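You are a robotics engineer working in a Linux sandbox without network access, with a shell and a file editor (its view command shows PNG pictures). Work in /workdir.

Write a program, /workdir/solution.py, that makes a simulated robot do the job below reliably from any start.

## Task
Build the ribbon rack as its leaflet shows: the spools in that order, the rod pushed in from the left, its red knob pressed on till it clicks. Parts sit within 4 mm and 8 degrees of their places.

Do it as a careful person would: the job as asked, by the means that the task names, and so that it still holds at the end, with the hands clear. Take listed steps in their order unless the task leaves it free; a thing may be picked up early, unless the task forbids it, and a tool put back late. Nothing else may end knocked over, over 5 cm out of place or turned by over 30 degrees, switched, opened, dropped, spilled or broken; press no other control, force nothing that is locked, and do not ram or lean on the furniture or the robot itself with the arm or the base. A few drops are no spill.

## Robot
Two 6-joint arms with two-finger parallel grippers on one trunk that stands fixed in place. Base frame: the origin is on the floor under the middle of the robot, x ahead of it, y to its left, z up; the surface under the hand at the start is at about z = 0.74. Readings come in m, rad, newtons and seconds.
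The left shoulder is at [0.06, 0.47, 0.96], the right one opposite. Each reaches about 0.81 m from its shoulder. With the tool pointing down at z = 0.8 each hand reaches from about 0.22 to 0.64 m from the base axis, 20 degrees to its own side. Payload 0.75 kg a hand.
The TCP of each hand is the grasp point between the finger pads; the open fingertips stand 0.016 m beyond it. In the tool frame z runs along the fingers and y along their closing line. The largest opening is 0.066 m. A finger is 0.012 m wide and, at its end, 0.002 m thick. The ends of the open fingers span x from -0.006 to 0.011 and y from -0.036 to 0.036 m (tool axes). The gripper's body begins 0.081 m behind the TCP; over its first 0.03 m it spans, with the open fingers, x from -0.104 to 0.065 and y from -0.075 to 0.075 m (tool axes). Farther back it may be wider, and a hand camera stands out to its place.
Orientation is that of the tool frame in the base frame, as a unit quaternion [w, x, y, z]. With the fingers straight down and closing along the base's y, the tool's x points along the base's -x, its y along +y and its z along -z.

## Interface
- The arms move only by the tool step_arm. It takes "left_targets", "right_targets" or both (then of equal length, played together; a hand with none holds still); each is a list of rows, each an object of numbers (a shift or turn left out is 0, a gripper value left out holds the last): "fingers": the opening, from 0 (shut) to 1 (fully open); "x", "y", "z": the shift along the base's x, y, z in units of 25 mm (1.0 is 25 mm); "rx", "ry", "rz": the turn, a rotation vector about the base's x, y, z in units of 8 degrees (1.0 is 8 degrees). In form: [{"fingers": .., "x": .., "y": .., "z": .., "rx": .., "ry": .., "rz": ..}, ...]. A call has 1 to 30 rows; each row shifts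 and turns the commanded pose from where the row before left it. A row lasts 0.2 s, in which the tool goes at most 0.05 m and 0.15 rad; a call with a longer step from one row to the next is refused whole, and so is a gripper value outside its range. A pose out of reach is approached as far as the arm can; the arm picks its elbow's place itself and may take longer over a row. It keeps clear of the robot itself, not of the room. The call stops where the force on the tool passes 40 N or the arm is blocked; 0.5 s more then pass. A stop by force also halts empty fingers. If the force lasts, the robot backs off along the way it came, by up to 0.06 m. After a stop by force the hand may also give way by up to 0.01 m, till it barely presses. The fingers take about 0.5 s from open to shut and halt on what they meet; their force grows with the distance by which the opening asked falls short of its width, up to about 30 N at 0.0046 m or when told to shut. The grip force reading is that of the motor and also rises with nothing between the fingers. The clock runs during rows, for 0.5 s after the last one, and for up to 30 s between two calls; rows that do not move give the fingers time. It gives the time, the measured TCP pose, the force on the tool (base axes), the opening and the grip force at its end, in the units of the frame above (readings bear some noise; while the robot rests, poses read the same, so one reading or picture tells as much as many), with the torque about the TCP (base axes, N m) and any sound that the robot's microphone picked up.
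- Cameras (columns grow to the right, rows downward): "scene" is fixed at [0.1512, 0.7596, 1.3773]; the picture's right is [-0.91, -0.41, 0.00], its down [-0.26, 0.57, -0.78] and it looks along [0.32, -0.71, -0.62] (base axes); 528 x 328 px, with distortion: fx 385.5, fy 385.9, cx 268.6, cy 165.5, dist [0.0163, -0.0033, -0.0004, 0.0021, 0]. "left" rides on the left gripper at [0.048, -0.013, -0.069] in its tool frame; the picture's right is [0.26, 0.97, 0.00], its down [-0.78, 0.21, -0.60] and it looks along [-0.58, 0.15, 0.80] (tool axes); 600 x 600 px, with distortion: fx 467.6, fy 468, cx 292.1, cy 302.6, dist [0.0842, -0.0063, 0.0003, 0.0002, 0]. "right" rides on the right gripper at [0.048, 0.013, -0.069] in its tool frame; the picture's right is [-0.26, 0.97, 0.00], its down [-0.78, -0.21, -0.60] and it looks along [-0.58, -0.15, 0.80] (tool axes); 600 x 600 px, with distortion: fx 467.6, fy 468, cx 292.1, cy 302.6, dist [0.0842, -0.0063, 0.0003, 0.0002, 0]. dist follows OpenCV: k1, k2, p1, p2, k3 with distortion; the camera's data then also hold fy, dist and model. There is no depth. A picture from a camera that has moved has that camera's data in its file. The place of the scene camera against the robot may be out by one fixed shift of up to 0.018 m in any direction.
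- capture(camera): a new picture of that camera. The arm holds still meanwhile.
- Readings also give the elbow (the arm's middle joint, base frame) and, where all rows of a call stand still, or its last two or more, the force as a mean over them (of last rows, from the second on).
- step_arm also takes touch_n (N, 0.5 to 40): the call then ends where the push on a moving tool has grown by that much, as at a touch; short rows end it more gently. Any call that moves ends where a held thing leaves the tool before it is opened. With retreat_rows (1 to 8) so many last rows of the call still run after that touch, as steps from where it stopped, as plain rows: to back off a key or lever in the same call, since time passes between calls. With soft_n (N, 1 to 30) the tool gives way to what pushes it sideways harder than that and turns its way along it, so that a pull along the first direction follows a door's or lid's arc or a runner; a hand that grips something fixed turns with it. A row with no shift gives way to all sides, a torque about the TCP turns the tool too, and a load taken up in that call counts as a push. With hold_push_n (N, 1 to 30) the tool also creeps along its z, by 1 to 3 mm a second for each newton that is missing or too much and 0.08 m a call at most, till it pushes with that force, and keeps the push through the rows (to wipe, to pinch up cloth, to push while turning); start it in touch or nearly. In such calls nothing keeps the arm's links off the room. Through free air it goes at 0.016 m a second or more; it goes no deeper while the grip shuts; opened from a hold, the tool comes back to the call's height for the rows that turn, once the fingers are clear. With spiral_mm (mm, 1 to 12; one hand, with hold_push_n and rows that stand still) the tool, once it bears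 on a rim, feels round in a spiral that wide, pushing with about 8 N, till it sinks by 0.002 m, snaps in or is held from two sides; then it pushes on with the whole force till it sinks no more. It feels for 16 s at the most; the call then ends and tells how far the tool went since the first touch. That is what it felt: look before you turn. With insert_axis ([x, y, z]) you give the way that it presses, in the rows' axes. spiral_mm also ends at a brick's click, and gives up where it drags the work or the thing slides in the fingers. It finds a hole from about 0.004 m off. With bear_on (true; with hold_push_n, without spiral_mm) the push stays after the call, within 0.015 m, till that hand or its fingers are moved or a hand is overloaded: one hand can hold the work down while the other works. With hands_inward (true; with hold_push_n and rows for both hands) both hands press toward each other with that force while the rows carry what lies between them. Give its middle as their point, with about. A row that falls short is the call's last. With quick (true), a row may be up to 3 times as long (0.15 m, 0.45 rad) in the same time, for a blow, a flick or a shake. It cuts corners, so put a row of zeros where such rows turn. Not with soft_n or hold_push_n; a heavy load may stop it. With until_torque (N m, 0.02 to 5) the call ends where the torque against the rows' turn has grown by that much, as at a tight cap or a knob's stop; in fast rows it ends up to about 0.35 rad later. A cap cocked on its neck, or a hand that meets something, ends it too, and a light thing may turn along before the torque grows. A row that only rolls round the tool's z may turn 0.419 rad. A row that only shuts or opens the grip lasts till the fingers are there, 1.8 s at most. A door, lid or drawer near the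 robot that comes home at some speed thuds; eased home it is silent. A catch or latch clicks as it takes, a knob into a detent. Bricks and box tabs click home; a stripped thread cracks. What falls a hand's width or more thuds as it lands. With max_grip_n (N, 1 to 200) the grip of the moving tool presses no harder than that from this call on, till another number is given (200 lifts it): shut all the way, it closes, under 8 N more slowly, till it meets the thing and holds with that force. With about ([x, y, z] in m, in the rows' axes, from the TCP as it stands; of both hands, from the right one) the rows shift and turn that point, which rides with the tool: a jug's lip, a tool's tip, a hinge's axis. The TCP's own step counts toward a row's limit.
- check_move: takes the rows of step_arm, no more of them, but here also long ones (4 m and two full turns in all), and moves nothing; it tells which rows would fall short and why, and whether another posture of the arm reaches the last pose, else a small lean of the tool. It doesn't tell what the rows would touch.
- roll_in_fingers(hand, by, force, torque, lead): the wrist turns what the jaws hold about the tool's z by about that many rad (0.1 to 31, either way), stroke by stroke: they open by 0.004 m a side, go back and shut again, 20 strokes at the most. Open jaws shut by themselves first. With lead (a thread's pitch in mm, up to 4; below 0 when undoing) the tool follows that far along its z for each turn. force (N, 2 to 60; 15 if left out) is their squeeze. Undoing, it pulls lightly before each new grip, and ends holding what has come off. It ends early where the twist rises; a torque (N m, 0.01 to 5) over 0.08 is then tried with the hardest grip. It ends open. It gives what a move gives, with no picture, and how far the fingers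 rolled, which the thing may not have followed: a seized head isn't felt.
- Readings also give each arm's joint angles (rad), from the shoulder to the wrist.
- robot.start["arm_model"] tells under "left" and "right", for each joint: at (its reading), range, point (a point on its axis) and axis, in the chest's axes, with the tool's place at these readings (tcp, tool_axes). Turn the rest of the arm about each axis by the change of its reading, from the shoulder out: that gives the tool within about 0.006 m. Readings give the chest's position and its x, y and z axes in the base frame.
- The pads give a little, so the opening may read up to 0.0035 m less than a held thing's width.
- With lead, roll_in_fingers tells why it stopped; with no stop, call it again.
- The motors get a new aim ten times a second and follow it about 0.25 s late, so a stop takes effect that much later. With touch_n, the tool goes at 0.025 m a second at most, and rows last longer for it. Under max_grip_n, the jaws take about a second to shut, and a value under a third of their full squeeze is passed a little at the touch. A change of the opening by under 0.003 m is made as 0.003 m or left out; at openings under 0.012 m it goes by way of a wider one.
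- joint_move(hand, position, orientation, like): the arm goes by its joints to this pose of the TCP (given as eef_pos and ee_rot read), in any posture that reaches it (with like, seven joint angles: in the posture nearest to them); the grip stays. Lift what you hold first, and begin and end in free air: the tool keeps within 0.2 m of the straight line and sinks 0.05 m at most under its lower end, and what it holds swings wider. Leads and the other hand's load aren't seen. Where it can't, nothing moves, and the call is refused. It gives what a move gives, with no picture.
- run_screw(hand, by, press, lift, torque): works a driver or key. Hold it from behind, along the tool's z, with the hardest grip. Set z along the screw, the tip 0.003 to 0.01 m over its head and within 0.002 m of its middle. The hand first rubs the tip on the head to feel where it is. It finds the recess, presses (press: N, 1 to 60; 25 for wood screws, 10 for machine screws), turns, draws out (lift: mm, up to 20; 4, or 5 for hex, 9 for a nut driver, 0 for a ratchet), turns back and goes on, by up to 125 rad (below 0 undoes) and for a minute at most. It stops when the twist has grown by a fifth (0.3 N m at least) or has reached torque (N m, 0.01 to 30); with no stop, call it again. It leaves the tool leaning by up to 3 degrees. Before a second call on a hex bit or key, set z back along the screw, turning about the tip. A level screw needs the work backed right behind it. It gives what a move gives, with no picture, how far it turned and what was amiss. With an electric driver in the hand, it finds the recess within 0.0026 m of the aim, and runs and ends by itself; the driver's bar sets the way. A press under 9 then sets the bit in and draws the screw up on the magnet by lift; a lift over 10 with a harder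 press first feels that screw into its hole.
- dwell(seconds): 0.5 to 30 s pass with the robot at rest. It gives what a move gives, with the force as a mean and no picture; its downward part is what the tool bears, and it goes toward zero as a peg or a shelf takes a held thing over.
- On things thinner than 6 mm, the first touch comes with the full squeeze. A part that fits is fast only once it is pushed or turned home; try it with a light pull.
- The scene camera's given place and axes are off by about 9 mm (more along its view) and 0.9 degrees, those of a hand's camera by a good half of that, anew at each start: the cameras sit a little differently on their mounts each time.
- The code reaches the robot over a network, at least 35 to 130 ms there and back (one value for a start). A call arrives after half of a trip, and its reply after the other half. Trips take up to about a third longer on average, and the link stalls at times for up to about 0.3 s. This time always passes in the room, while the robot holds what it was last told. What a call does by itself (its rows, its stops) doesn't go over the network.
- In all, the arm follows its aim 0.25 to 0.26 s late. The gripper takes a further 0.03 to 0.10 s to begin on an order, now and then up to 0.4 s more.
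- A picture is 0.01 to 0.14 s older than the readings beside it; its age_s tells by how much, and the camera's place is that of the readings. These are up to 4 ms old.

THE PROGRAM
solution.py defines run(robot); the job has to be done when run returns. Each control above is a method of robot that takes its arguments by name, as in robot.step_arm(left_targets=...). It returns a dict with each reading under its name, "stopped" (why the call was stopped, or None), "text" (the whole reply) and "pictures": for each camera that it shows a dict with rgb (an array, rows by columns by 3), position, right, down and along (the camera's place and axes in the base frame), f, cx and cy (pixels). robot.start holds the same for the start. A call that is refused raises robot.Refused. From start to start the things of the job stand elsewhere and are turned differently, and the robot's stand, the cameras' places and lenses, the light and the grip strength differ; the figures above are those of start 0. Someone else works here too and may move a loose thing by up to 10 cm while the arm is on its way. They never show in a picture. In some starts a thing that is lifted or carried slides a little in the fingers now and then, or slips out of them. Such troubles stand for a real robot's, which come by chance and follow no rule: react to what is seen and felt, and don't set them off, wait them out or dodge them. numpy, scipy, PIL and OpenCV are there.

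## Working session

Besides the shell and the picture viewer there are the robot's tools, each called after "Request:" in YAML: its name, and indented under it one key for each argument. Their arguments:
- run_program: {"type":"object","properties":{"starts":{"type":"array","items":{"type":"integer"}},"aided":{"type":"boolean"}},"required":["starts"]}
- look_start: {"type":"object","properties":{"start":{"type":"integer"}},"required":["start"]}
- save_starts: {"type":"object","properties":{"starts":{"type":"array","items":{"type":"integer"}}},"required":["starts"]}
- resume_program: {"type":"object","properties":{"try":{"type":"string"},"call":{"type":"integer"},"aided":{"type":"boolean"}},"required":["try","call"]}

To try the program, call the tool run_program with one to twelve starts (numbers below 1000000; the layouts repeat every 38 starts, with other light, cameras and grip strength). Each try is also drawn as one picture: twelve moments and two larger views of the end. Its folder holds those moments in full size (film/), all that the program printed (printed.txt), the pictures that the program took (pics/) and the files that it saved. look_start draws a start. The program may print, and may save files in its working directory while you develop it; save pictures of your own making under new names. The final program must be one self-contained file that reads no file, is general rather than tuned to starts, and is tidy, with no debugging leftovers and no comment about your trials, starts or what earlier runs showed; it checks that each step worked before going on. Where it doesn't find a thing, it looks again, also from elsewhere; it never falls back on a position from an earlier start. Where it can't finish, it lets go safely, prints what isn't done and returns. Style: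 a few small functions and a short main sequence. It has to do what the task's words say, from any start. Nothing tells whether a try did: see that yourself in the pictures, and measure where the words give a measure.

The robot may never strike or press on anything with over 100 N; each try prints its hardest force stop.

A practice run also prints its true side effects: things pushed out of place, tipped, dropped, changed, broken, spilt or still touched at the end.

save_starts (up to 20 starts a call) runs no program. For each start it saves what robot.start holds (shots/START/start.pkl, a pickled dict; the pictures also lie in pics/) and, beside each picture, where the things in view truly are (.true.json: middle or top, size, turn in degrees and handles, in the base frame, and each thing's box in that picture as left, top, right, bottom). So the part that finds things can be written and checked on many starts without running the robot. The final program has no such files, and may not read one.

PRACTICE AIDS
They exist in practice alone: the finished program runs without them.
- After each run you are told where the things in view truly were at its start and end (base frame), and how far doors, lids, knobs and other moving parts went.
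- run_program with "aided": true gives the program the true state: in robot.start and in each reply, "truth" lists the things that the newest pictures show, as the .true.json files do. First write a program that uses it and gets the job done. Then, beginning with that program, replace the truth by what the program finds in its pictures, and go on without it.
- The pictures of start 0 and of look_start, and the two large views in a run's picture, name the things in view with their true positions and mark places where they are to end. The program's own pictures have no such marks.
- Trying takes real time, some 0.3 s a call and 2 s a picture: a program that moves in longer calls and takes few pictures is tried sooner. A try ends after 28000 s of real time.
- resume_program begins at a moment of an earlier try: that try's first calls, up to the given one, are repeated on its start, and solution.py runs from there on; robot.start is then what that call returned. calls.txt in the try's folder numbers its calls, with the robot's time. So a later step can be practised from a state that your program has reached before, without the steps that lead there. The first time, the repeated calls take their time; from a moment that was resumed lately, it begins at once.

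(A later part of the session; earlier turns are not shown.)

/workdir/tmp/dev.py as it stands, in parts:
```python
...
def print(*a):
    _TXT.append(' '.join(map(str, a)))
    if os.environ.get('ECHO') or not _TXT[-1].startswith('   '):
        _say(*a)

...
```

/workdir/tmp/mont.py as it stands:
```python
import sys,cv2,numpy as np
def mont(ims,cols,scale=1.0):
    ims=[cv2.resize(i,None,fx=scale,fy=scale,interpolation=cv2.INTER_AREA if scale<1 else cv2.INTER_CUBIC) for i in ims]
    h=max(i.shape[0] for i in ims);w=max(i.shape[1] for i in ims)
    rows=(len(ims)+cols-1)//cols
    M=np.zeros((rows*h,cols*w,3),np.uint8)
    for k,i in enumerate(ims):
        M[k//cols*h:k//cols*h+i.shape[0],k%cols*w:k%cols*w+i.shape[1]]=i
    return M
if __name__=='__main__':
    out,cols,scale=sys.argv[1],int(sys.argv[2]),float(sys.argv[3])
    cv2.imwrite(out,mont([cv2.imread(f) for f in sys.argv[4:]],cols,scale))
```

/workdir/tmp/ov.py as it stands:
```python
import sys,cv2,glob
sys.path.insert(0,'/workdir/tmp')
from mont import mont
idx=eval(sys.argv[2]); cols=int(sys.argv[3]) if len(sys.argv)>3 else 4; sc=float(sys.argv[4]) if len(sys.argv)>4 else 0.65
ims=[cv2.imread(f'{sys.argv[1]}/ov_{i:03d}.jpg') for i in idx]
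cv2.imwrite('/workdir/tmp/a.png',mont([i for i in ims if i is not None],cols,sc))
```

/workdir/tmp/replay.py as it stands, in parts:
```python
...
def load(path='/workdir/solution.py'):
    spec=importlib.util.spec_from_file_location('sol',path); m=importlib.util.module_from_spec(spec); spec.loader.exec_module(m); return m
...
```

Request:
resume_program:
  try: "runs/012_start4"
  call: 310
  aided: true

```text
start 4: the program crashed; ended at 718 s after 128 calls; force stops 0; side effects: rr rod is still touched; rr knob is still touched; picture: runs/020_start4/film.png
truly, at the start (base frame, m): end plate middle [0.36, -0.213, 0.779], turned -92.0 degrees; end plate middle [0.358, -0.261, 0.779], turned -92.0 degrees; measuring bar middle [0.313, -0.019, 0.749], turned -114.0 degrees; ribbon spool middle [0.493, -0.257, 0.771], turned -170.0 degrees; ribbon spool middle [0.48, -0.186, 0.771], turned -170.0 degrees; ribbon spool middle [0.499, -0.292, 0.771], turned -170.0 degrees; ribbon spool middle [0.487, -0.221, 0.771], turned -170.0 degrees; ribbon rod middle [0.281, 0.213, 0.748], turned 76.0 degrees; rod knob middle [0.401, 0.202, 0.751], turned 170.0 degrees; slotted holder middle [0.378, -0.237, 0.75], turned -92.0 degrees; card reel holder middle [0.49, -0.239, 0.751], turned -80.0 degrees; ribbon rack base middle [0.443, -0.005, 0.762], turned -90.0 degrees; spool pin middle [0.335, 0.39, 0.781], turned 0.0 degrees
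truly, at the end (base frame, m): end plate middle [0.436, 0.08, 0.779], turned -89.0 degrees; end plate middle [0.438, -0.09, 0.779], turned -89.0 degrees; measuring bar middle [0.404, -0.006, 0.776], turned -89.0 degrees; ribbon spool middle [0.455, 0.049, 0.791], turned -179.0 degrees; ribbon spool middle [0.455, 0.013, 0.791], turned 1.0 degrees; ribbon spool middle [0.456, -0.022, 0.791], turned 1.0 degrees; ribbon spool middle [0.456, -0.059, 0.791], turned 1.0 degrees; ribbon rod middle [0.455, -0.001, 0.791], turned -179.0 degrees; rod knob middle [0.457, -0.106, 0.791], turned 31.0 degrees; ribbon rack base middle [0.444, -0.005, 0.762], turned -89.0 degrees; card reel holder middle [0.488, -0.241, 0.751], turned -79.0 degrees; slotted holder middle [0.378, -0.238, 0.75], turned -92.0 degrees; ribbon rack leaflet middle [0.718, 0.044, 0.873], turned -102.0 degrees; cone holder middle [0.445, 0.385, 0.76], turned 0.0 degrees; spool pin middle [0.335, 0.39, 0.781], turned 0.0 degrees; cone holder middle [0.52, 0.435, 0.76], turned 0.0 degrees
 [-1.9, 10.5, -0.4] | r d [ 2.8  9.4 -0.6] e [ 49.   3.  -1.  23. -15.   6.] F [-4.1, -15.7, 6.4]
11 | l d [1.7 2.7 0.2] e [-45.  -1. -11. -11. -16.  -9.] F [-3.5, 11.9, -0.5] | r d [ 2.   9.  -0.8] e [ 55.   0.   1.  19. -10.  11.] F [-0.3, -10.9, 2.9]
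12 | l d [2.  2.5 0.4] e [-50.   1. -13. -15. -15.  -6.] F [-3.7, 12.3, -1.6] | r d [ 1.5  8.8 -0.9] e [60. -1.  2. 18. -7.  5.] F [7.4, -7.6, -2.4]
13 | l d [2.1 1.9 0.2] e [-55.  -0.  -9. -17. -18.  -2.] F [-10.3, 18.2, 7.5] | r d [ 1.3  8.3 -0.8] e [63. -2.  2. 23. -5. -5.] F [11.5, -5.2, -1.6]
14 | l d [ 1.6  1.6 -0.5] e [-59.  -3.  -4. -21. -23.   0.] F [-12.0, 20.7, 7.0] | r d [ 0.8  8.  -0.6] e [68. -0. -1. 26. -2. -1.] F [9.4, -6.7, -1.6]
15 | l d [ 1.8  1.5 -0.4] e [-62.  -6.  -0. -26. -25.  -0.] F [0.6, 12.7, 0.1] | r d [ 0.7  8.  -0.5] e [72.  2. -3. 29.  0.  5.] F [10.6, -8.2, -2.2]
16 | l d [ 1.6  1.5 -0.5] e [-65.  -3.  -8. -25. -12. -10.] F [8.1, 8.9, -1.2] | r d [-0.4  7.9  0.1] e [76.  4. -6. 32. -4.  1.] F [0.7, -16.1, -1.6]
17 | l d [ 0.2  1.6 -0.3] e [-67.  -1. -13. -24.  -9. -15.] F [-1.2, 15.0, -3.0] | r d [-0.3  8.4 -0.4] e [ 79.   5.  -5.  35. -10.   2.] F [-5.1, -20.1, 6.3]
18 | l d [ 0.4  1.6 -0.4] e [-70.   0. -16. -25.  -9.  -5.] F [-9.4, 22.8, 5.3] | r d [ 0.6  8.5 -0.6] e [ 83.   4.  -3.  39. -13.  -2.] F [0.2, -17.9, 6.5]
19 | l d [ 0.7  1.6 -0.9] e [-73.  -1. -16. -28. -11.  -2.] F [-10.3, 23.0, 5.9] | r d [ 0.6  8.7 -0.7] e [ 87.   4.  -4.  40. -11.   5.] F [1.2, -16.9, 9.4]
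calls 128 clock 717.2 real 477 cpu 28
Traceback (most recent call last):
  File "solution.py", line 1424, in run
    _run(_Robot(robot))
    ~~~~^^^^^^^^^^^^^^^
  File "solution.py", line 1263, in run
    both(bench, [[a.angles] for a in bench.arms])
    ~~~~^^^^^^^^^^^^^^^^^^^^^^^^^^^^^^^^^^^^^^^^^
  File "solution.py", line 1218, in both
    reply = bench.robot.step_arm(**{arm.side + '_targets': arm.rows(path) for arm, path in zip(bench.arms, paths)})
  File "solution.py", line 1299, in call
    reply = getattr(s.r, name)(**kw)
Refused: give rows for one hand, or as many for the one as for the other
```

```bash
cd /workdir; grep -v '^   ' runs/020_start4/log.txt | cut -c1-230; grep -E 'settle|gripped|==' runs/020_start4/log.txt | cut -c1-200; grep -E ' (rod|knob) ' runs/020_start4/log.txt | grep ov | cut -c1-200
```

```text
entry [-0.5 -1.1 -0.1 -0.1 -0.1 -0.1]
182 [ -0.2 184.3   0.5] at [446.3  -7.1 761.5] yaw 89.8 ERR [ 3.3 -2.1 -0.5] (yaw -90.0 tilt 0)
156 [ -0.3 155.2   0.1] at [446.1  -7.1 761.5] yaw 89.8 ERR [ 3.1 -2.1 -0.5] (yaw -90.0 tilt 0)
120 [  1.5 119.1  -0.2] at [445.3  -8.  761.5] yaw 89.9 ERR [ 2.3 -3.  -0.5] (yaw -90.0 tilt 0)
84 [-0.6 87.3  0.4] at [445.2 -10.4 761.5] yaw 89.9 ERR [ 2.2 -5.4 -0.5] (yaw -90.0 tilt 0)
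48 [-0.4 44.5 -0.1] at [444.8  -6.8 761.5] yaw 89.9 ERR [ 1.8 -1.8 -0.5] (yaw -90.0 tilt 0)
12 [-0.7 12.7  0.3] at [444.6  -6.6 761.5] yaw 89.9 ERR [ 1.6 -1.6 -0.5] (yaw -90.0 tilt 0)
-1 [-0.4 -0.7  0.3] at [444.1  -6.3 761.5] yaw 89.7 ERR [ 1.1 -1.3 -0.5] (yaw -90.0 tilt 0)
entry [  0.7 -20.7  -0.1]
in [ 0.9 -8.2  0.5]
0 | l d [ 1.5 -0.5 -0.5] e [-1. -6. 10. -4. -5.  0.] F [-2.7, 3.7, 2.6] | r d [-0.4  1.7  0.1] e [ 3.  1. -1. -6. -1.  5.] F [-7.7, -5.9, 1.7]
1 | l d [ 1.1  0.2 -0.5] e [ -3. -10.  17.  -2. -10.  -3.] F [8.6, -4.8, -3.4] | r d [-0.4  2.9 -0.6] e [ 5.  2. -1. -1. -3.  2.] F [-6.9, -6.2, 2.5]
2 | l d [ 0.4  1.5 -0.2] e [-4. -5.  4.  0.  4. -4.] F [9.3, -4.5, -4.1] | r d [ 0.3  5.7 -0.1] e [ 6.  2. -1.  1. -1. -0.] F [-6.8, -6.8, 4.1]
3 | l d [-0.6  2.1 -0. ] e [-6.  1. -6.  0.  9. -0.] F [0.4, 1.7, -3.6] | r d [-0.2  6.5 -0.6] e [ 9.  5. -6.  1.  3.  5.] F [-5.5, -6.0, 3.2]
4 | l d [ 0.3  2.  -0.7] e [-10.  -3.   1.  -5.  -7.   1.] F [-8.4, 9.7, 4.0] | r d [-0.   6.9 -0.6] e [ 16.   8. -14.  -0.   4.  11.] F [-9.3, -11.4, 5.7]
5 | l d [ 0.7  2.1 -0.9] e [-14.  -5.   3.  -9. -12.  -1.] F [6.7, -0.5, 1.0] | r d [ 0.3  7.  -0.6] e [ 22.   8. -12.   5.  -5.   5.] F [-10.3, -13.5, 4.9]
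6 | l d [ 0.6  2.2 -0.9] e [-18.  -6.   1. -11. -15.  -4.] F [5.9, 1.1, 0.7] | r d [ 0.3  7.1 -0.5] e [ 27.   8.  -9.  11. -16.   1.] F [-11.5, -14.3, 7.6]
7 | l d [ 0.6  2.2 -0.8] e [-21.  -5.  -1. -13. -15.  -1.] F [1.5, 4.8, -1.3] | r d [ 0.4  7.3 -0.6] e [ 34.   7.  -7.  15. -25.   3.] F [-12.0, -16.8, 8.1]
8 | l d [ 1.1  2.4 -0.7] e [-26.  -6.  -3. -15. -16.   4.] F [-2.7, 10.6, -0.5] | r d [ 1.3  7.6 -0.7] e [ 39.   5.  -3.  20. -30.  -4.] F [-9.7, -17.0, 7.6]
9 | l d [ 1.7  2.9 -0.2] e [-32.  -5.  -5. -14. -16.  -4.] F [-4.4, 10.6, 0.5] | r d [ 2.5  8.2 -0.9] e [ 44.   5.  -4.  24. -22.  -8.] F [-4.9, -14.4, 9.0]
!! 112 step_arm None ['heard: snap']
10 | l d [1.9 3.  0.1] e [-40.  -3.  -7. -12. -18. -11.] F [-1.9, 10.5, -0.4] | r d [ 2.8  9.4 -0.6] e [ 49.   3.  -1.  23. -15.   6.] F [-4.1, -15.7, 6.4]
11 | l d [1.7 2.7 0.2] e [-45.  -1. -11. -11. -16.  -9.] F [-3.5, 11.9, -0.5] | r d [ 2.   9.  -0.8] e [ 55.   0.   1.  19. -10.  11.] F [-0.3, -10.9, 2.9]
12 | l d [2.  2.5 0.4] e [-50.   1. -13. -15. -15.  -6.] F [-3.7, 12.3, -1.6] | r d [ 1.5  8.8 -0.9] e [60. -1.  2. 18. -7.  5.] F [7.4, -7.6, -2.4]
13 | l d [2.1 1.9 0.2] e [-55.  -0.  -9. -17. -18.  -2.] F [-10.3, 18.2, 7.5] | r d [ 1.3  8.3 -0.8] e [63. -2.  2. 23. -5. -5.] F [11.5, -5.2, -1.6]
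14 | l d [ 1.6  1.6 -0.5] e [-59.  -3.  -4. -21. -23.   0.] F [-12.0, 20.7, 7.0] | r d [ 0.8  8.  -0.6] e [68. -0. -1. 26. -2. -1.] F [9.4, -6.7, -1.6]
15 | l d [ 1.8  1.5 -0.4] e [-62.  -6.  -0. -26. -25.  -0.] F [0.6, 12.7, 0.1] | r d [ 0.7  8.  -0.5] e [72.  2. -3. 29.  0.  5.] F [10.6, -8.2, -2.2]
16 | l d [ 1.6  1.5 -0.5] e [-65.  -3.  -8. -25. -12. -10.] F [8.1, 8.9, -1.2] | r d [-0.4  7.9  0.1] e [76.  4. -6. 32. -4.  1.] F [0.7, -16.1, -1.6]
17 | l d [ 0.2  1.6 -0.3] e [-67.  -1. -13. -24.  -9. -15.] F [-1.2, 15.0, -3.0] | r d [-0.3  8.4 -0.4] e [ 79.   5.  -5.  35. -10.   2.] F [-5.1, -20.1, 6.3]
18 | l d [ 0.4  1.6 -0.4] e [-70.   0. -16. -25.  -9.  -5.] F [-9.4, 22.8, 5.3] | r d [ 0.6  8.5 -0.6] e [ 83.   4.  -3.  39. -13.  -2.] F [0.2, -17.9, 6.5]
19 | l d [ 0.7  1.6 -0.9] e [-73.  -1. -16. -28. -11.  -2.] F [-10.3, 23.0, 5.9] | r d [ 0.6  8.7 -0.7] e [ 87.   4.  -4.  40. -11.   5.] F [1.2, -16.9, 9.4]
   == locate #0 t=0 rod
   == grasp #4 t=536 left rod w 0.022 tcp [310. 305. 764.] yaw -105 tilt 23 lean -0
   settle 2 calls, left over [-0.4  0.5  5.  -0.1 -0.   0.2]
   settle 1 calls, left over [ 0.  -0.9  7.   0.  -0.2 -0.3]
   gripped 0.0211 [-0.3  1.1  0.1 -0.4  0.   0.2]
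   == thread #14 t=553 left rod tcp [458.  93. 803.] yaw -90 tilt 25 lean 0
   settle 3 calls, left over [-2.8  0.1  0.8  0.   0.1 -0.1]
   == locate #43 t=604 knob
   == grasp #47 t=614 left knob w 0.022 tcp [404. 202. 764.] yaw -82 tilt 20 lean -0
   settle 1 calls, left over [-0.3 -0.4  7.3 -0.1  0.2  0.2]
   settle 1 calls, left over [ 0.4 -0.9  7.9  0.   0.  -0.1]
   gripped 0.0216 [-0.8  0.   0.9 -0.   0.1  0.1]
   == set_down #56 t=630 left knob tcp [340.  19. 763.] yaw -90 tilt 20 lean 0
   == grasp #66 t=650 right knob w 0.022 tcp [340.  18. 764.] yaw 90 tilt 25 lean -0
   settle 4 calls, left over [-1.3 -1.6 -1.   0.5 -0.2 -0.3]
   settle 1 calls, left over [ 0.1  0.1  7.6 -0.   0.  -0.2]
   gripped 0.0216 [-0.9 -1.7  0.4 -0.   0.1 -0.1]
   == grasp #80 t=674 left rod w 0.022 tcp [457.  95. 803.] yaw -89 tilt 25 lean -0
   settle 3 calls, left over [-0.6  0.7  2.8  0.   0.   0.4]
   settle 2 calls, left over [ 0.2 -0.9  5.   0.3  0.   0. ]
   gripped 0.0214 [-2.   0.5 -1.6  0.  -0.1  0.3]
   settle 2 calls, left over [-4.6  0.2  1.8 -0.   0.1 -0.2]
   ov0 #4 l knob             ok m 1.00 d 0.95 sh 0.44 step [ 3.   0.3  1.8 -0.1 -0.3  0.2] at [404.1 200.3 751. ] yaw 97.6 ERR [ 3.1 -1.7 -0. ] (yaw 170.0 tilt 90)
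   ov0 #4 l rod              ok m 0.95 d 0.96 sh 1.00 step [ 0.  -0.  -0.  -0.1  0.   0. ] at [284.2 212.  747.7] yaw 74.7 ERR [ 3.2 -1.  -0.3] (yaw 76.0 tilt 92)
   ov1 #6 l rod              ok m 0.94 d 0.96 sh 1.00 step [ 1.4  0.9 -0.1 -0.2  0.1 -0.1] at [285.6 212.7 747.8] yaw 74.5 ERR [ 4.6 -0.3 -0.2] (yaw 76.0 tilt 92)
   ov2 #8 l rod              ok m 0.77 d 0.94 sh 1.00 step [ 0.1 -0.2 -0.4 -0.1  0.1  0.1] at [286.  212.6 747.8] yaw 74.6 ERR [ 5.  -0.4 -0.2] (yaw 76.0 tilt 92)
   ov3 #16 l rod              NO m 0.34 d 0.88 sh 0.91 step [-0.1 -0.1 -0.2  0.9  0.   0.2] at [457.7 217.8 796.9] yaw 89.7 ERR [ 4.7 -0.2 -0.1] (yaw 7.0 tilt 90)
   ov3 #16 l rod              NO m 0.44 d 0.76 sh 0.91 step [ 0.1 -0.5 -0.3  5.1 -0.   0.6] at [457.7 217.8 796.9] yaw 89.7 ERR [ 4.7 -0.2 -0.1] (yaw 7.0 tilt 90)
   ov4 #18 r rod              ok m 0.97 d 0.95 sh 1.00 step [-1.5  0.7 -1.4  0.9 -0.   1.1] at [458.8 218.3 794.1] yaw 90.6 ERR [ 5.8  0.3 -1.9] (yaw 24.0 tilt 90)
   ov5 #20 r rod              ok m 0.97 d 0.92 sh 1.00 step [ 0.2 -0.1  1.4  0.1 -0.   0.1] at [456.9 203.8 791.1] yaw 90.3 ERR [ 5.9 -0.2 -2.9] (yaw -139.0 tilt 89)
   ov6 #25 r rod              ok m 0.96 d 0.94 sh 0.88 step [ 0.1  0.1 -0.   0.2 -0.   0.1] at [459.9 180.2 790. ] yaw 90.3 ERR [ 5.9  0.2 -2. ] (yaw -171.0 tilt 90)
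   ov7 #27 r rod              ok m 0.95 d 0.93 sh 0.80 step [ 0.1  0.1 -0.4  0.3  0.   0.1] at [459.2 151.  789.9] yaw 90.2 ERR [ 5.2  0.  -2.1] (yaw -168.0 tilt 90)
   ov8 #30 l rod              ok m 0.79 d 0.96 sh 0.62 step [-0.1 -0.5  0.9  0.1  0.  -0.5] at [457.4 114.2 790.2] yaw 88.9 ERR [ 2.4 -0.8 -0.8] (yaw -52.0 tilt 90)
   ov9 #32 l rod              ok m 0.91 d 0.99 sh 0.50 step [ 0.   0.   0.  -0.1  0.  -0.1] at [456.6  79.9 791.1] yaw 89.7 ERR [ 2.6 -1.1 -0.9] (yaw -72.0 tilt 90)
   ov10 #34 l rod              ok m 0.84 d 0.96 sh 0.34 step [ 0.  -0.2 -0.1  0.1  0.  -0.1] at [456.4  40.7 790.3] yaw 89.7 ERR [ 1.4 -0.3 -0.7] (yaw -135.0 tilt 90)
   ov11 #36 l rod              ok m 0.93 d 0.96 sh 0.25 step [ 0.1 -0.2 -0.1 -0.3  0.   0. ] at [456.    9.  791.2] yaw 89.8 ERR [ 1.  -1.  -0.8] (yaw -116.0 tilt 90)
   ov12 #38 l rod              ok m 0.81 d 0.99 sh 0.25 step [ 0.   0.   0.  -0.1  0.   0. ] at [456.   -4.  790.5] yaw 89.8 ERR [ 1.  -1.  -0.5] (yaw 70.0 tilt 90)
   ov13 #43 l rod              ok m 1.00 d 0.90 sh 0.29 step [ 0.  -0.   0.  -0.1  0.   0.3] at [456.8  -2.8 790.5] yaw 89.9 ERR [ 1.8 -0.8 -0.5] (yaw -180.0 tilt 90)
   ov13 #43 l rod              ok m 1.00 d 0.89 sh 0.29 step [ 0.  -0.  -0.  -0.   0.   0.3] at [457.3  -2.8 790.6] yaw 90.2 ERR [ 2.3 -0.8 -0.4] (yaw -180.0 tilt 90)
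   ov14 #45 l rod              ok m 0.85 d 0.95 sh 0.19 step [-0.1 -0.9  0.5 -0.1 -0.  -0.1] at [457.3  -2.9 790.5] yaw 90.2 ERR [ 2.3 -0.9 -0.5] (yaw -180.0 tilt 90)
   ov14 #45 l knob             ok m 0.99 d 0.94 sh 1.00 step [0. 0. 0. 0. 0. 0.] at [403.2 200.9 751. ] yaw 97.9 ERR [ 2.2 -1.1  0. ] (yaw 170.0 tilt 90)
   ov15 #47 l knob             ok m 0.98 d 0.96 sh 1.00 step [ 0.  -0.  -0.4  0.1  0.1 -0. ] at [404.  202.4 751. ] yaw 98.0 ERR [ 3.   0.4 -0. ] (yaw 170.0 tilt 90)
   ov16 #49 l knob             ok m 1.00 d 0.96 sh 1.00 step [-0.3 -1.1 -0.   0.1  0.   0.1] at [403.4 201.5 751. ] yaw 98.0 ERR [ 2.4 -0.5 -0. ] (yaw 170.0 tilt 90)
   ov17 #51 l knob             ok m 1.00 d 0.99 sh 1.00 step [ 0.2 -0.1 -0.1  0.   0.  -0.1] at [403.5 201.6 751. ] yaw 97.9 ERR [ 2.5 -0.4 -0. ] (yaw 170.0 tilt 90)
   ov18 #58 l knob             ok m 0.64 d 0.99 sh 0.74 step [-0.  -1.1  0.5  0.3 -0.   0.1] at [339.9  16.8 785. ] yaw 89.6 ERR [0.9 0.8 1. ] (yaw -37.0 tilt 89)
   ov19 #65 l knob             ok m 1.00 d 0.98 sh 1.00 step [-0.5 -1.   0.2  0.1  0.   0.3] at [339.7  19.2 751.1] yaw 90.3 ERR [1.7 0.2 0.1] (yaw 162.0 tilt 90)
   ov20 #68 r knob             ok m 1.00 d 0.85 sh 1.00 step [ 0.3 -0.2 -0.1  0.1  0.  -0.2] at [340.4  18.9 751. ] yaw 90.3 ERR [ 2.4 -0.1  0. ] (yaw 162.0 tilt 90)
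   ov21 #70 r knob             ok m 1.00 d 0.85 sh 1.00 step [-0.1 -0.1 -0.2  0.   0.  -0. ] at [340.4  18.8 751. ] yaw 90.3 ERR [ 2.4 -0.2  0. ] (yaw 162.0 tilt 90)
   ov22 #80 r knob             ok m 0.89 d 0.96 sh 0.75 step [-0.   0.3  0.7  2.   0.  -0.1] at [ 458.  -146.7  804.8] yaw 89.9 ERR [ 3.   0.3 -1.2] (yaw 83.0 tilt 90)
   ov23 #82 l rod              ok m 0.98 d 0.91 sh 0.29 step [ 0.  -0.   0.   0.   0.   0.2] at [458.5  -1.9 790.5] yaw 90.6 ERR [ 3.5  0.1 -0.5] (yaw -180.0 tilt 90)
   ov23 #82 l rod              ok m 0.98 d 0.91 sh 0.29 step [ 0.  -0.   0.   0.   0.   0.2] at [458.9  -1.9 790.5] yaw 90.8 ERR [ 3.9  0.1 -0.5] (yaw -180.0 tilt 90)
   ov24 #84 l rod              ok m 0.82 d 0.93 sh 0.31 step [-0.   0.1  0.2 -0.   0.  -0.1] at [458.7  -2.4 790.7] yaw 90.7 ERR [ 3.7 -0.4 -0.3] (yaw -180.0 tilt 90)
   ov24 #84 l rod              ok m 0.84 d 0.94 sh 0.31 step [-0.   0.   0.1 -0.   0.  -0. ] at [458.6  -2.4 790.8] yaw 90.7 ERR [ 3.6 -0.4 -0.2] (yaw -180.0 tilt 90)
   ov25 #92 l rod              ok m 0.97 d 0.80 sh 0.25 step [ 0.  -0.4  0.6  0.1  0.   0.2] at [458.2  -2.6 791.4] yaw 90.8 ERR [ 3.2  0.4 -0.6] (yaw -177.0 tilt 90)
   ov26 #94 r knob             ok m 0.87 d 0.96 sh 0.75 step [-0.   0.  -0.   0.3  0.   0. ] at [ 455.6 -134.8  788.7] yaw 89.5 ERR [ 2.6  0.2 -1.3] (yaw -104.0 tilt 88)
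   ov27 #97 r knob             ok m 0.81 d 0.99 sh 0.75 step [0.  0.  0.1 0.2 0.  0. ] at [ 458.2 -125.9  790.3] yaw 89.8 ERR [ 2.2  0.1 -0.7] (yaw -97.0 tilt 88)
   ov28 #99 r knob             ok m 0.89 d 0.99 sh 0.75 step [-0.   0.   0.   0.1  0.   0.1] at [ 458.1 -113.5  791. ] yaw 90.0 ERR [ 2.1  0.5 -1. ] (yaw -97.0 tilt 88)
```

```bash
cd /workdir; ls runs/020_start4 | tr '\n' ' '; python3 - <<'EOF'
import pickle
L=pickle.load(open('/workdir/runs/020_start4/log.pkl','rb'))
print(L[112][2]['text'][:1200]); print([k for k in L[112][2]])
for i,(n,kw,r) in enumerate(L):
    if i>=96 and n=='capture':
        print(i,[(t['name'],t['centre']) for t in r['truth'] if t['name'] in('ribbon rod','rod knob','ribbon rack base','end plate')])
print(L[99][2]['truth'][:3])
EOF
python3 tmp/ov.py runs/020_start4 "[4,5,6,7,26,27,28,30,31,34,35,36]" 4 0.62
```

```text
calls.txt ck_310.pkl ck_353.pkl ck_407.pkl film film.png log.pkl log.txt ov_000.jpg ov_001.jpg ov_002.jpg ov_003.jpg ov_004.jpg ov_005.jpg ov_006.jpg ov_007.jpg ov_008.jpg ov_009.jpg ov_010.jpg ov_011.jpg ov_012.jpg ov_013.jpg ov_014.jpg ov_015.jpg ov_016.jpg ov_017.jpg ov_018.jpg ov_019.jpg ov_020.jpg ov_021.jpg ov_022.jpg ov_023.jpg ov_024.jpg ov_025.jpg ov_026.jpg ov_027.jpg ov_028.jpg ov_029.jpg ov_030.jpg ov_031.jpg ov_032.jpg ov_033.jpg ov_034.jpg ov_035.jpg ov_036.jpg pics printed.txt solution.py clock: 709.7
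left_eef_pos: [0.4569, 0.1004, 0.8091]
left_ee_rot: [0.15, 0.686, 0.691, -0.172]
left_force: [-1.9, 10.5, -0.4]
left_ft_torque: [0.13, 0.13, -0.14]
left_opening: 0.0211
left_grasp_force: 28.0
left_joint angles: [0.609, 0.702, 0.0, 1.443, 0.543, 0.824, -1.293]
left_elbow: [0.2558, 0.333, 1.1509]
right_eef_pos: [0.4592, -0.1046, 0.805]
right_ee_rot: [-0.137, 0.704, -0.683, -0.142]
right_force: [-4.1, -15.7, 6.4]
right_ft_torque: [-0.21, 0.05, 0.17]
right_opening: 0.0216
right_grasp_force: 28.0
right_joint angles: [0.623, 0.709, 0.0, 1.424, 0.45, 0.833, -1.255]
right_elbow: [0.2549, -0.33, 1.149]
left joints allow a turn about the tool's z of: [1.745, -4.363]
right joints allow a turn about the tool's z of: [4.189, -1.745]
chest position: [-0.0002, 0.0001, 0.9601]
chest axes: [[1.0, 0.0, 0.0002], [0.0, 1.0, 0.0001], [-0.0002, -0.0001, 1.0]]
heard: snap
['stopped', 'text', 'clock', 'left_eef_pos', 'left_ee_rot', 'left_force', 'left_ft_torque', 'left_opening', 'left_grasp_force', 'left_joint angles', 'left_elbow', 'right_eef_pos', 'right_ee_rot', 'right_force', 'right_ft_torque', 'right_opening', 'right_grasp_force', 'right_joint angles', 'right_elbow', "left joints allow a turn about the tool's z of", "right joints allow a turn about the tool's z of", 'chest position', 'chest axes', 'heard', 'truth', 'pictures']
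97 [('end plate', [0.436, 0.079, 0.779]), ('end plate', [0.437, -0.09, 0.779]), ('ribbon rod', [0.455, -0.003, 0.792]), ('rod knob', [0.456, -0.126, 0.791]), ('ribbon rack base', [0.443, -0.005, 0.762])]
99 [('end plate', [0.436, 0.079, 0.779]), ('end plate', [0.437, -0.09, 0.779]), ('ribbon rod', [0.455, -0.003, 0.791]), ('rod knob', [0.456, -0.114, 0.792]), ('ribbon rack base', [0.443, -0.005, 0.762])]
104 [('end plate', [0.435, 0.08, 0.779]), ('end plate', [0.437, -0.09, 0.779]), ('ribbon rod', [0.454, -0.001, 0.791]), ('rod knob', [0.456, -0.107, 0.791]), ('ribbon rack base', [0.443, -0.005, 0.762])]
109 [('end plate', [0.435, 0.08, 0.779]), ('end plate', [0.438, -0.09, 0.779]), ('ribbon rod', [0.455, -0.001, 0.791]), ('rod knob', [0.456, -0.107, 0.791]), ('ribbon rack base', [0.443, -0.005, 0.762])]
114 [('end plate', [0.436, 0.08, 0.78]), ('end plate', [0.44, -0.09, 0.779]), ('ribbon rod', [0.457, 0.0, 0.791]), ('rod knob', [0.458, -0.105, 0.791]), ('ribbon rack base', [0.444, -0.005, 0.762])]
119 [('end plate', [0.436, 0.08, 0.779]), ('end plate', [0.439, -0.09, 0.779]), ('ribbon rod', [0.456, -0.001, 0.791]), ('rod knob', [0.457, -0.106, 0.791]), ('ribbon rack base', [0.444, -0.005, 0.762])]
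124 [('end plate', [0.436, 0.08, 0.779]), ('end plate', [0.438, -0.09, 0.779]), ('ribbon rod', [0.455, -0.001, 0.791]), ('rod knob', [0.457, -0.106, 0.791]), ('ribbon rack base', [0.444, -0.005, 0.762])]
125 [('end plate', [0.436, 0.08, 0.779]), ('end plate', [0.438, -0.09, 0.779]), ('ribbon rod', [0.455, -0.001, 0.791]), ('rod knob', [0.457, -0.106, 0.791]), ('ribbon rack base', [0.444, -0.005, 0.762])]
126 [('end plate', [0.436, 0.08, 0.779]), ('end plate', [0.438, -0.09, 0.779]), ('ribbon rod', [0.455, -0.001, 0.791]), ('rod knob', [0.457, -0.106, 0.791]), ('ribbon rack base', [0.444, -0.005, 0.762])]
127 [('end plate', [0.436, 0.08, 0.779]), ('end plate', [0.438, -0.09, 0.779]), ('ribbon rod', [0.455, -0.001, 0.791]), ('rod knob', [0.457, -0.106, 0.791]), ('ribbon rack base', [0.444, -0.005, 0.762])]
[{'name': 'end plate', 'centre': [0.436, 0.079, 0.779], 'size': [0.01, 0.093, 0.07], 'yaw': -90.0, 'tilt': 2, 'foot_top_z': [0.744, 0.814]}, {'name': 'end plate', 'centre': [0.437, -0.09, 0.779], 'size': [0.01, 0.093, 0.07], 'yaw': -90.0, 'tilt': 0, 'foot_top_z': [0.744, 0.814]}, {'name': 'measuring bar', 'centre': [0.403, -0.006, 0.776], 'size': [0.2, 0.01, 0.018], 'yaw': -90.0, 'tilt': 0, 'foot_top_z': [0.767, 0.785]}]
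```

View /workdir/tmp/a.png

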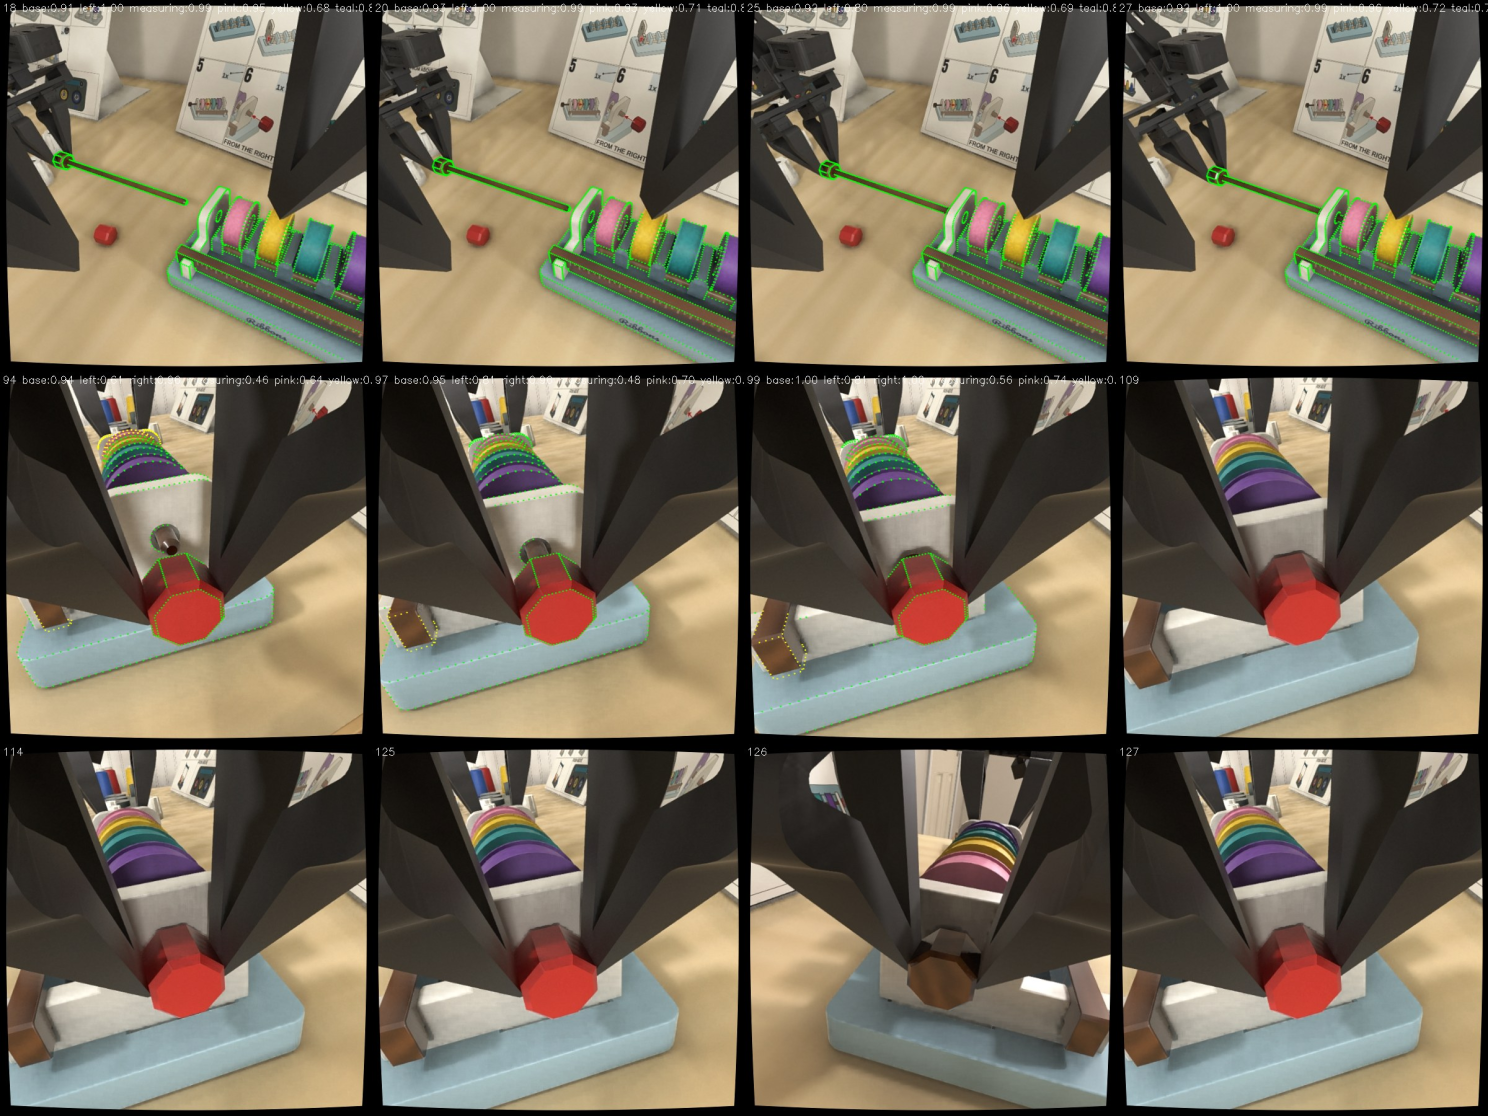

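```bash
cd /workdir; ls shots/4 shots/4/pics start0 start0/pics pics | head -50; python3 - <<'EOF'
import json,glob
f=glob.glob('/workdir/shots/4/pics/*scene*.true.json')[0]
d=json.load(open(f))
for t in (d if isinstance(d,list) else d.get('things',d)):
    print(str(t)[:260])
EOF
```

```text
pics:

shots/4:
pics
start.pkl

shots/4/pics:
000_left.json
000_left.png
000_left.true.json
000_right.json
000_right.png
000_right.true.json
000_scene.json
000_scene.png
000_scene.true.json

start0:
pics

start0/pics:
000_left.json
000_left.png
000_right.json
000_right.png
000_scene.json
000_scene.png
{'name': 'end plate', 'centre': [0.36, -0.213, 0.779], 'size': [0.01, 0.093, 0.07], 'yaw': -92.0, 'tilt': 0, 'foot_top_z': [0.744, 0.814], 'box': [283, 102, 315, 122]}
{'name': 'end plate', 'centre': [0.358, -0.261, 0.779], 'size': [0.01, 0.093, 0.07], 'yaw': -92.0, 'tilt': 0, 'foot_top_z': [0.744, 0.814], 'box': [286, 93, 316, 112]}
{'name': 'measuring bar', 'centre': [0.313, -0.019, 0.749], 'size': [0.2, 0.01, 0.018], 'yaw': -114.0, 'tilt': 0, 'foot_top_z': [0.74, 0.758], 'box': [292, 144, 330, 195]}
{'name': 'ribbon spool', 'centre': [0.493, -0.257, 0.771], 'size': [0.053, 0.053, 0.02], 'yaw': -170.0, 'tilt': 90, 'foot_top_z': [0.744, 0.797], 'box': [249, 95, 266, 107]}
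{'name': 'ribbon spool', 'centre': [0.48, -0.186, 0.771], 'size': [0.053, 0.053, 0.02], 'yaw': -170.0, 'tilt': 90, 'foot_top_z': [0.744, 0.797], 'box': [249, 109, 267, 124]}
{'name': 'ribbon spool', 'centre': [0.499, -0.292, 0.771], 'size': [0.053, 0.053, 0.02], 'yaw': -170.0, 'tilt': 90, 'foot_top_z': [0.744, 0.797], 'box': [249, 89, 265, 100]}
{'name': 'ribbon spool', 'centre': [0.487, -0.221, 0.771], 'size': [0.053, 0.053, 0.02], 'yaw': -170.0, 'tilt': 90, 'foot_top_z': [0.744, 0.797], 'box': [249, 102, 267, 114]}
{'name': 'ribbon rod', 'centre': [0.281, 0.213, 0.748], 'size': [0.022, 0.022, 0.21], 'yaw': 76.0, 'tilt': 92, 'foot_top_z': [0.733, 0.763], 'box': [303, 209, 336, 288]}
{'name': 'rod knob', 'centre': [0.401, 0.202, 0.751], 'size': [0.022, 0.022, 0.02], 'yaw': 170.0, 'tilt': 90, 'foot_top_z': [0.74, 0.762], 'box': [264, 226, 274, 240]}
{'name': 'slotted holder', 'centre': [0.378, -0.237, 0.75], 'size': [0.09, 0.08, 0.02], 'yaw': -92.0, 'tilt': 0, 'foot_top_z': [0.74, 0.76], 'box': [278, 105, 307, 129]}
{'name': 'card reel holder', 'centre': [0.49, -0.239, 0.751], 'size': [0.14, 0.05, 0.022], 'yaw': -80.0, 'tilt': 0, 'foot_top_z': [0.74, 0.762], 'box': [250, 123, 267, 130]}
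{'name': 'ribbon rack base', 'centre': [0.443, -0.005, 0.762], 'size': [0.216, 0.116, 0.044], 'yaw': -90.0, 'tilt': 0, 'foot_top_z': [0.74, 0.784], 'box': [233, 137, 288, 202]}
{'name': 'spool pin', 'centre': [0.335, 0.39, 0.781], 'size': [0.008, 0.008, 0.075], 'yaw': 0.0, 'tilt': 0, 'foot_top_z': [0.744, 0.819], 'box': [289, 304, 296, 323]}
```

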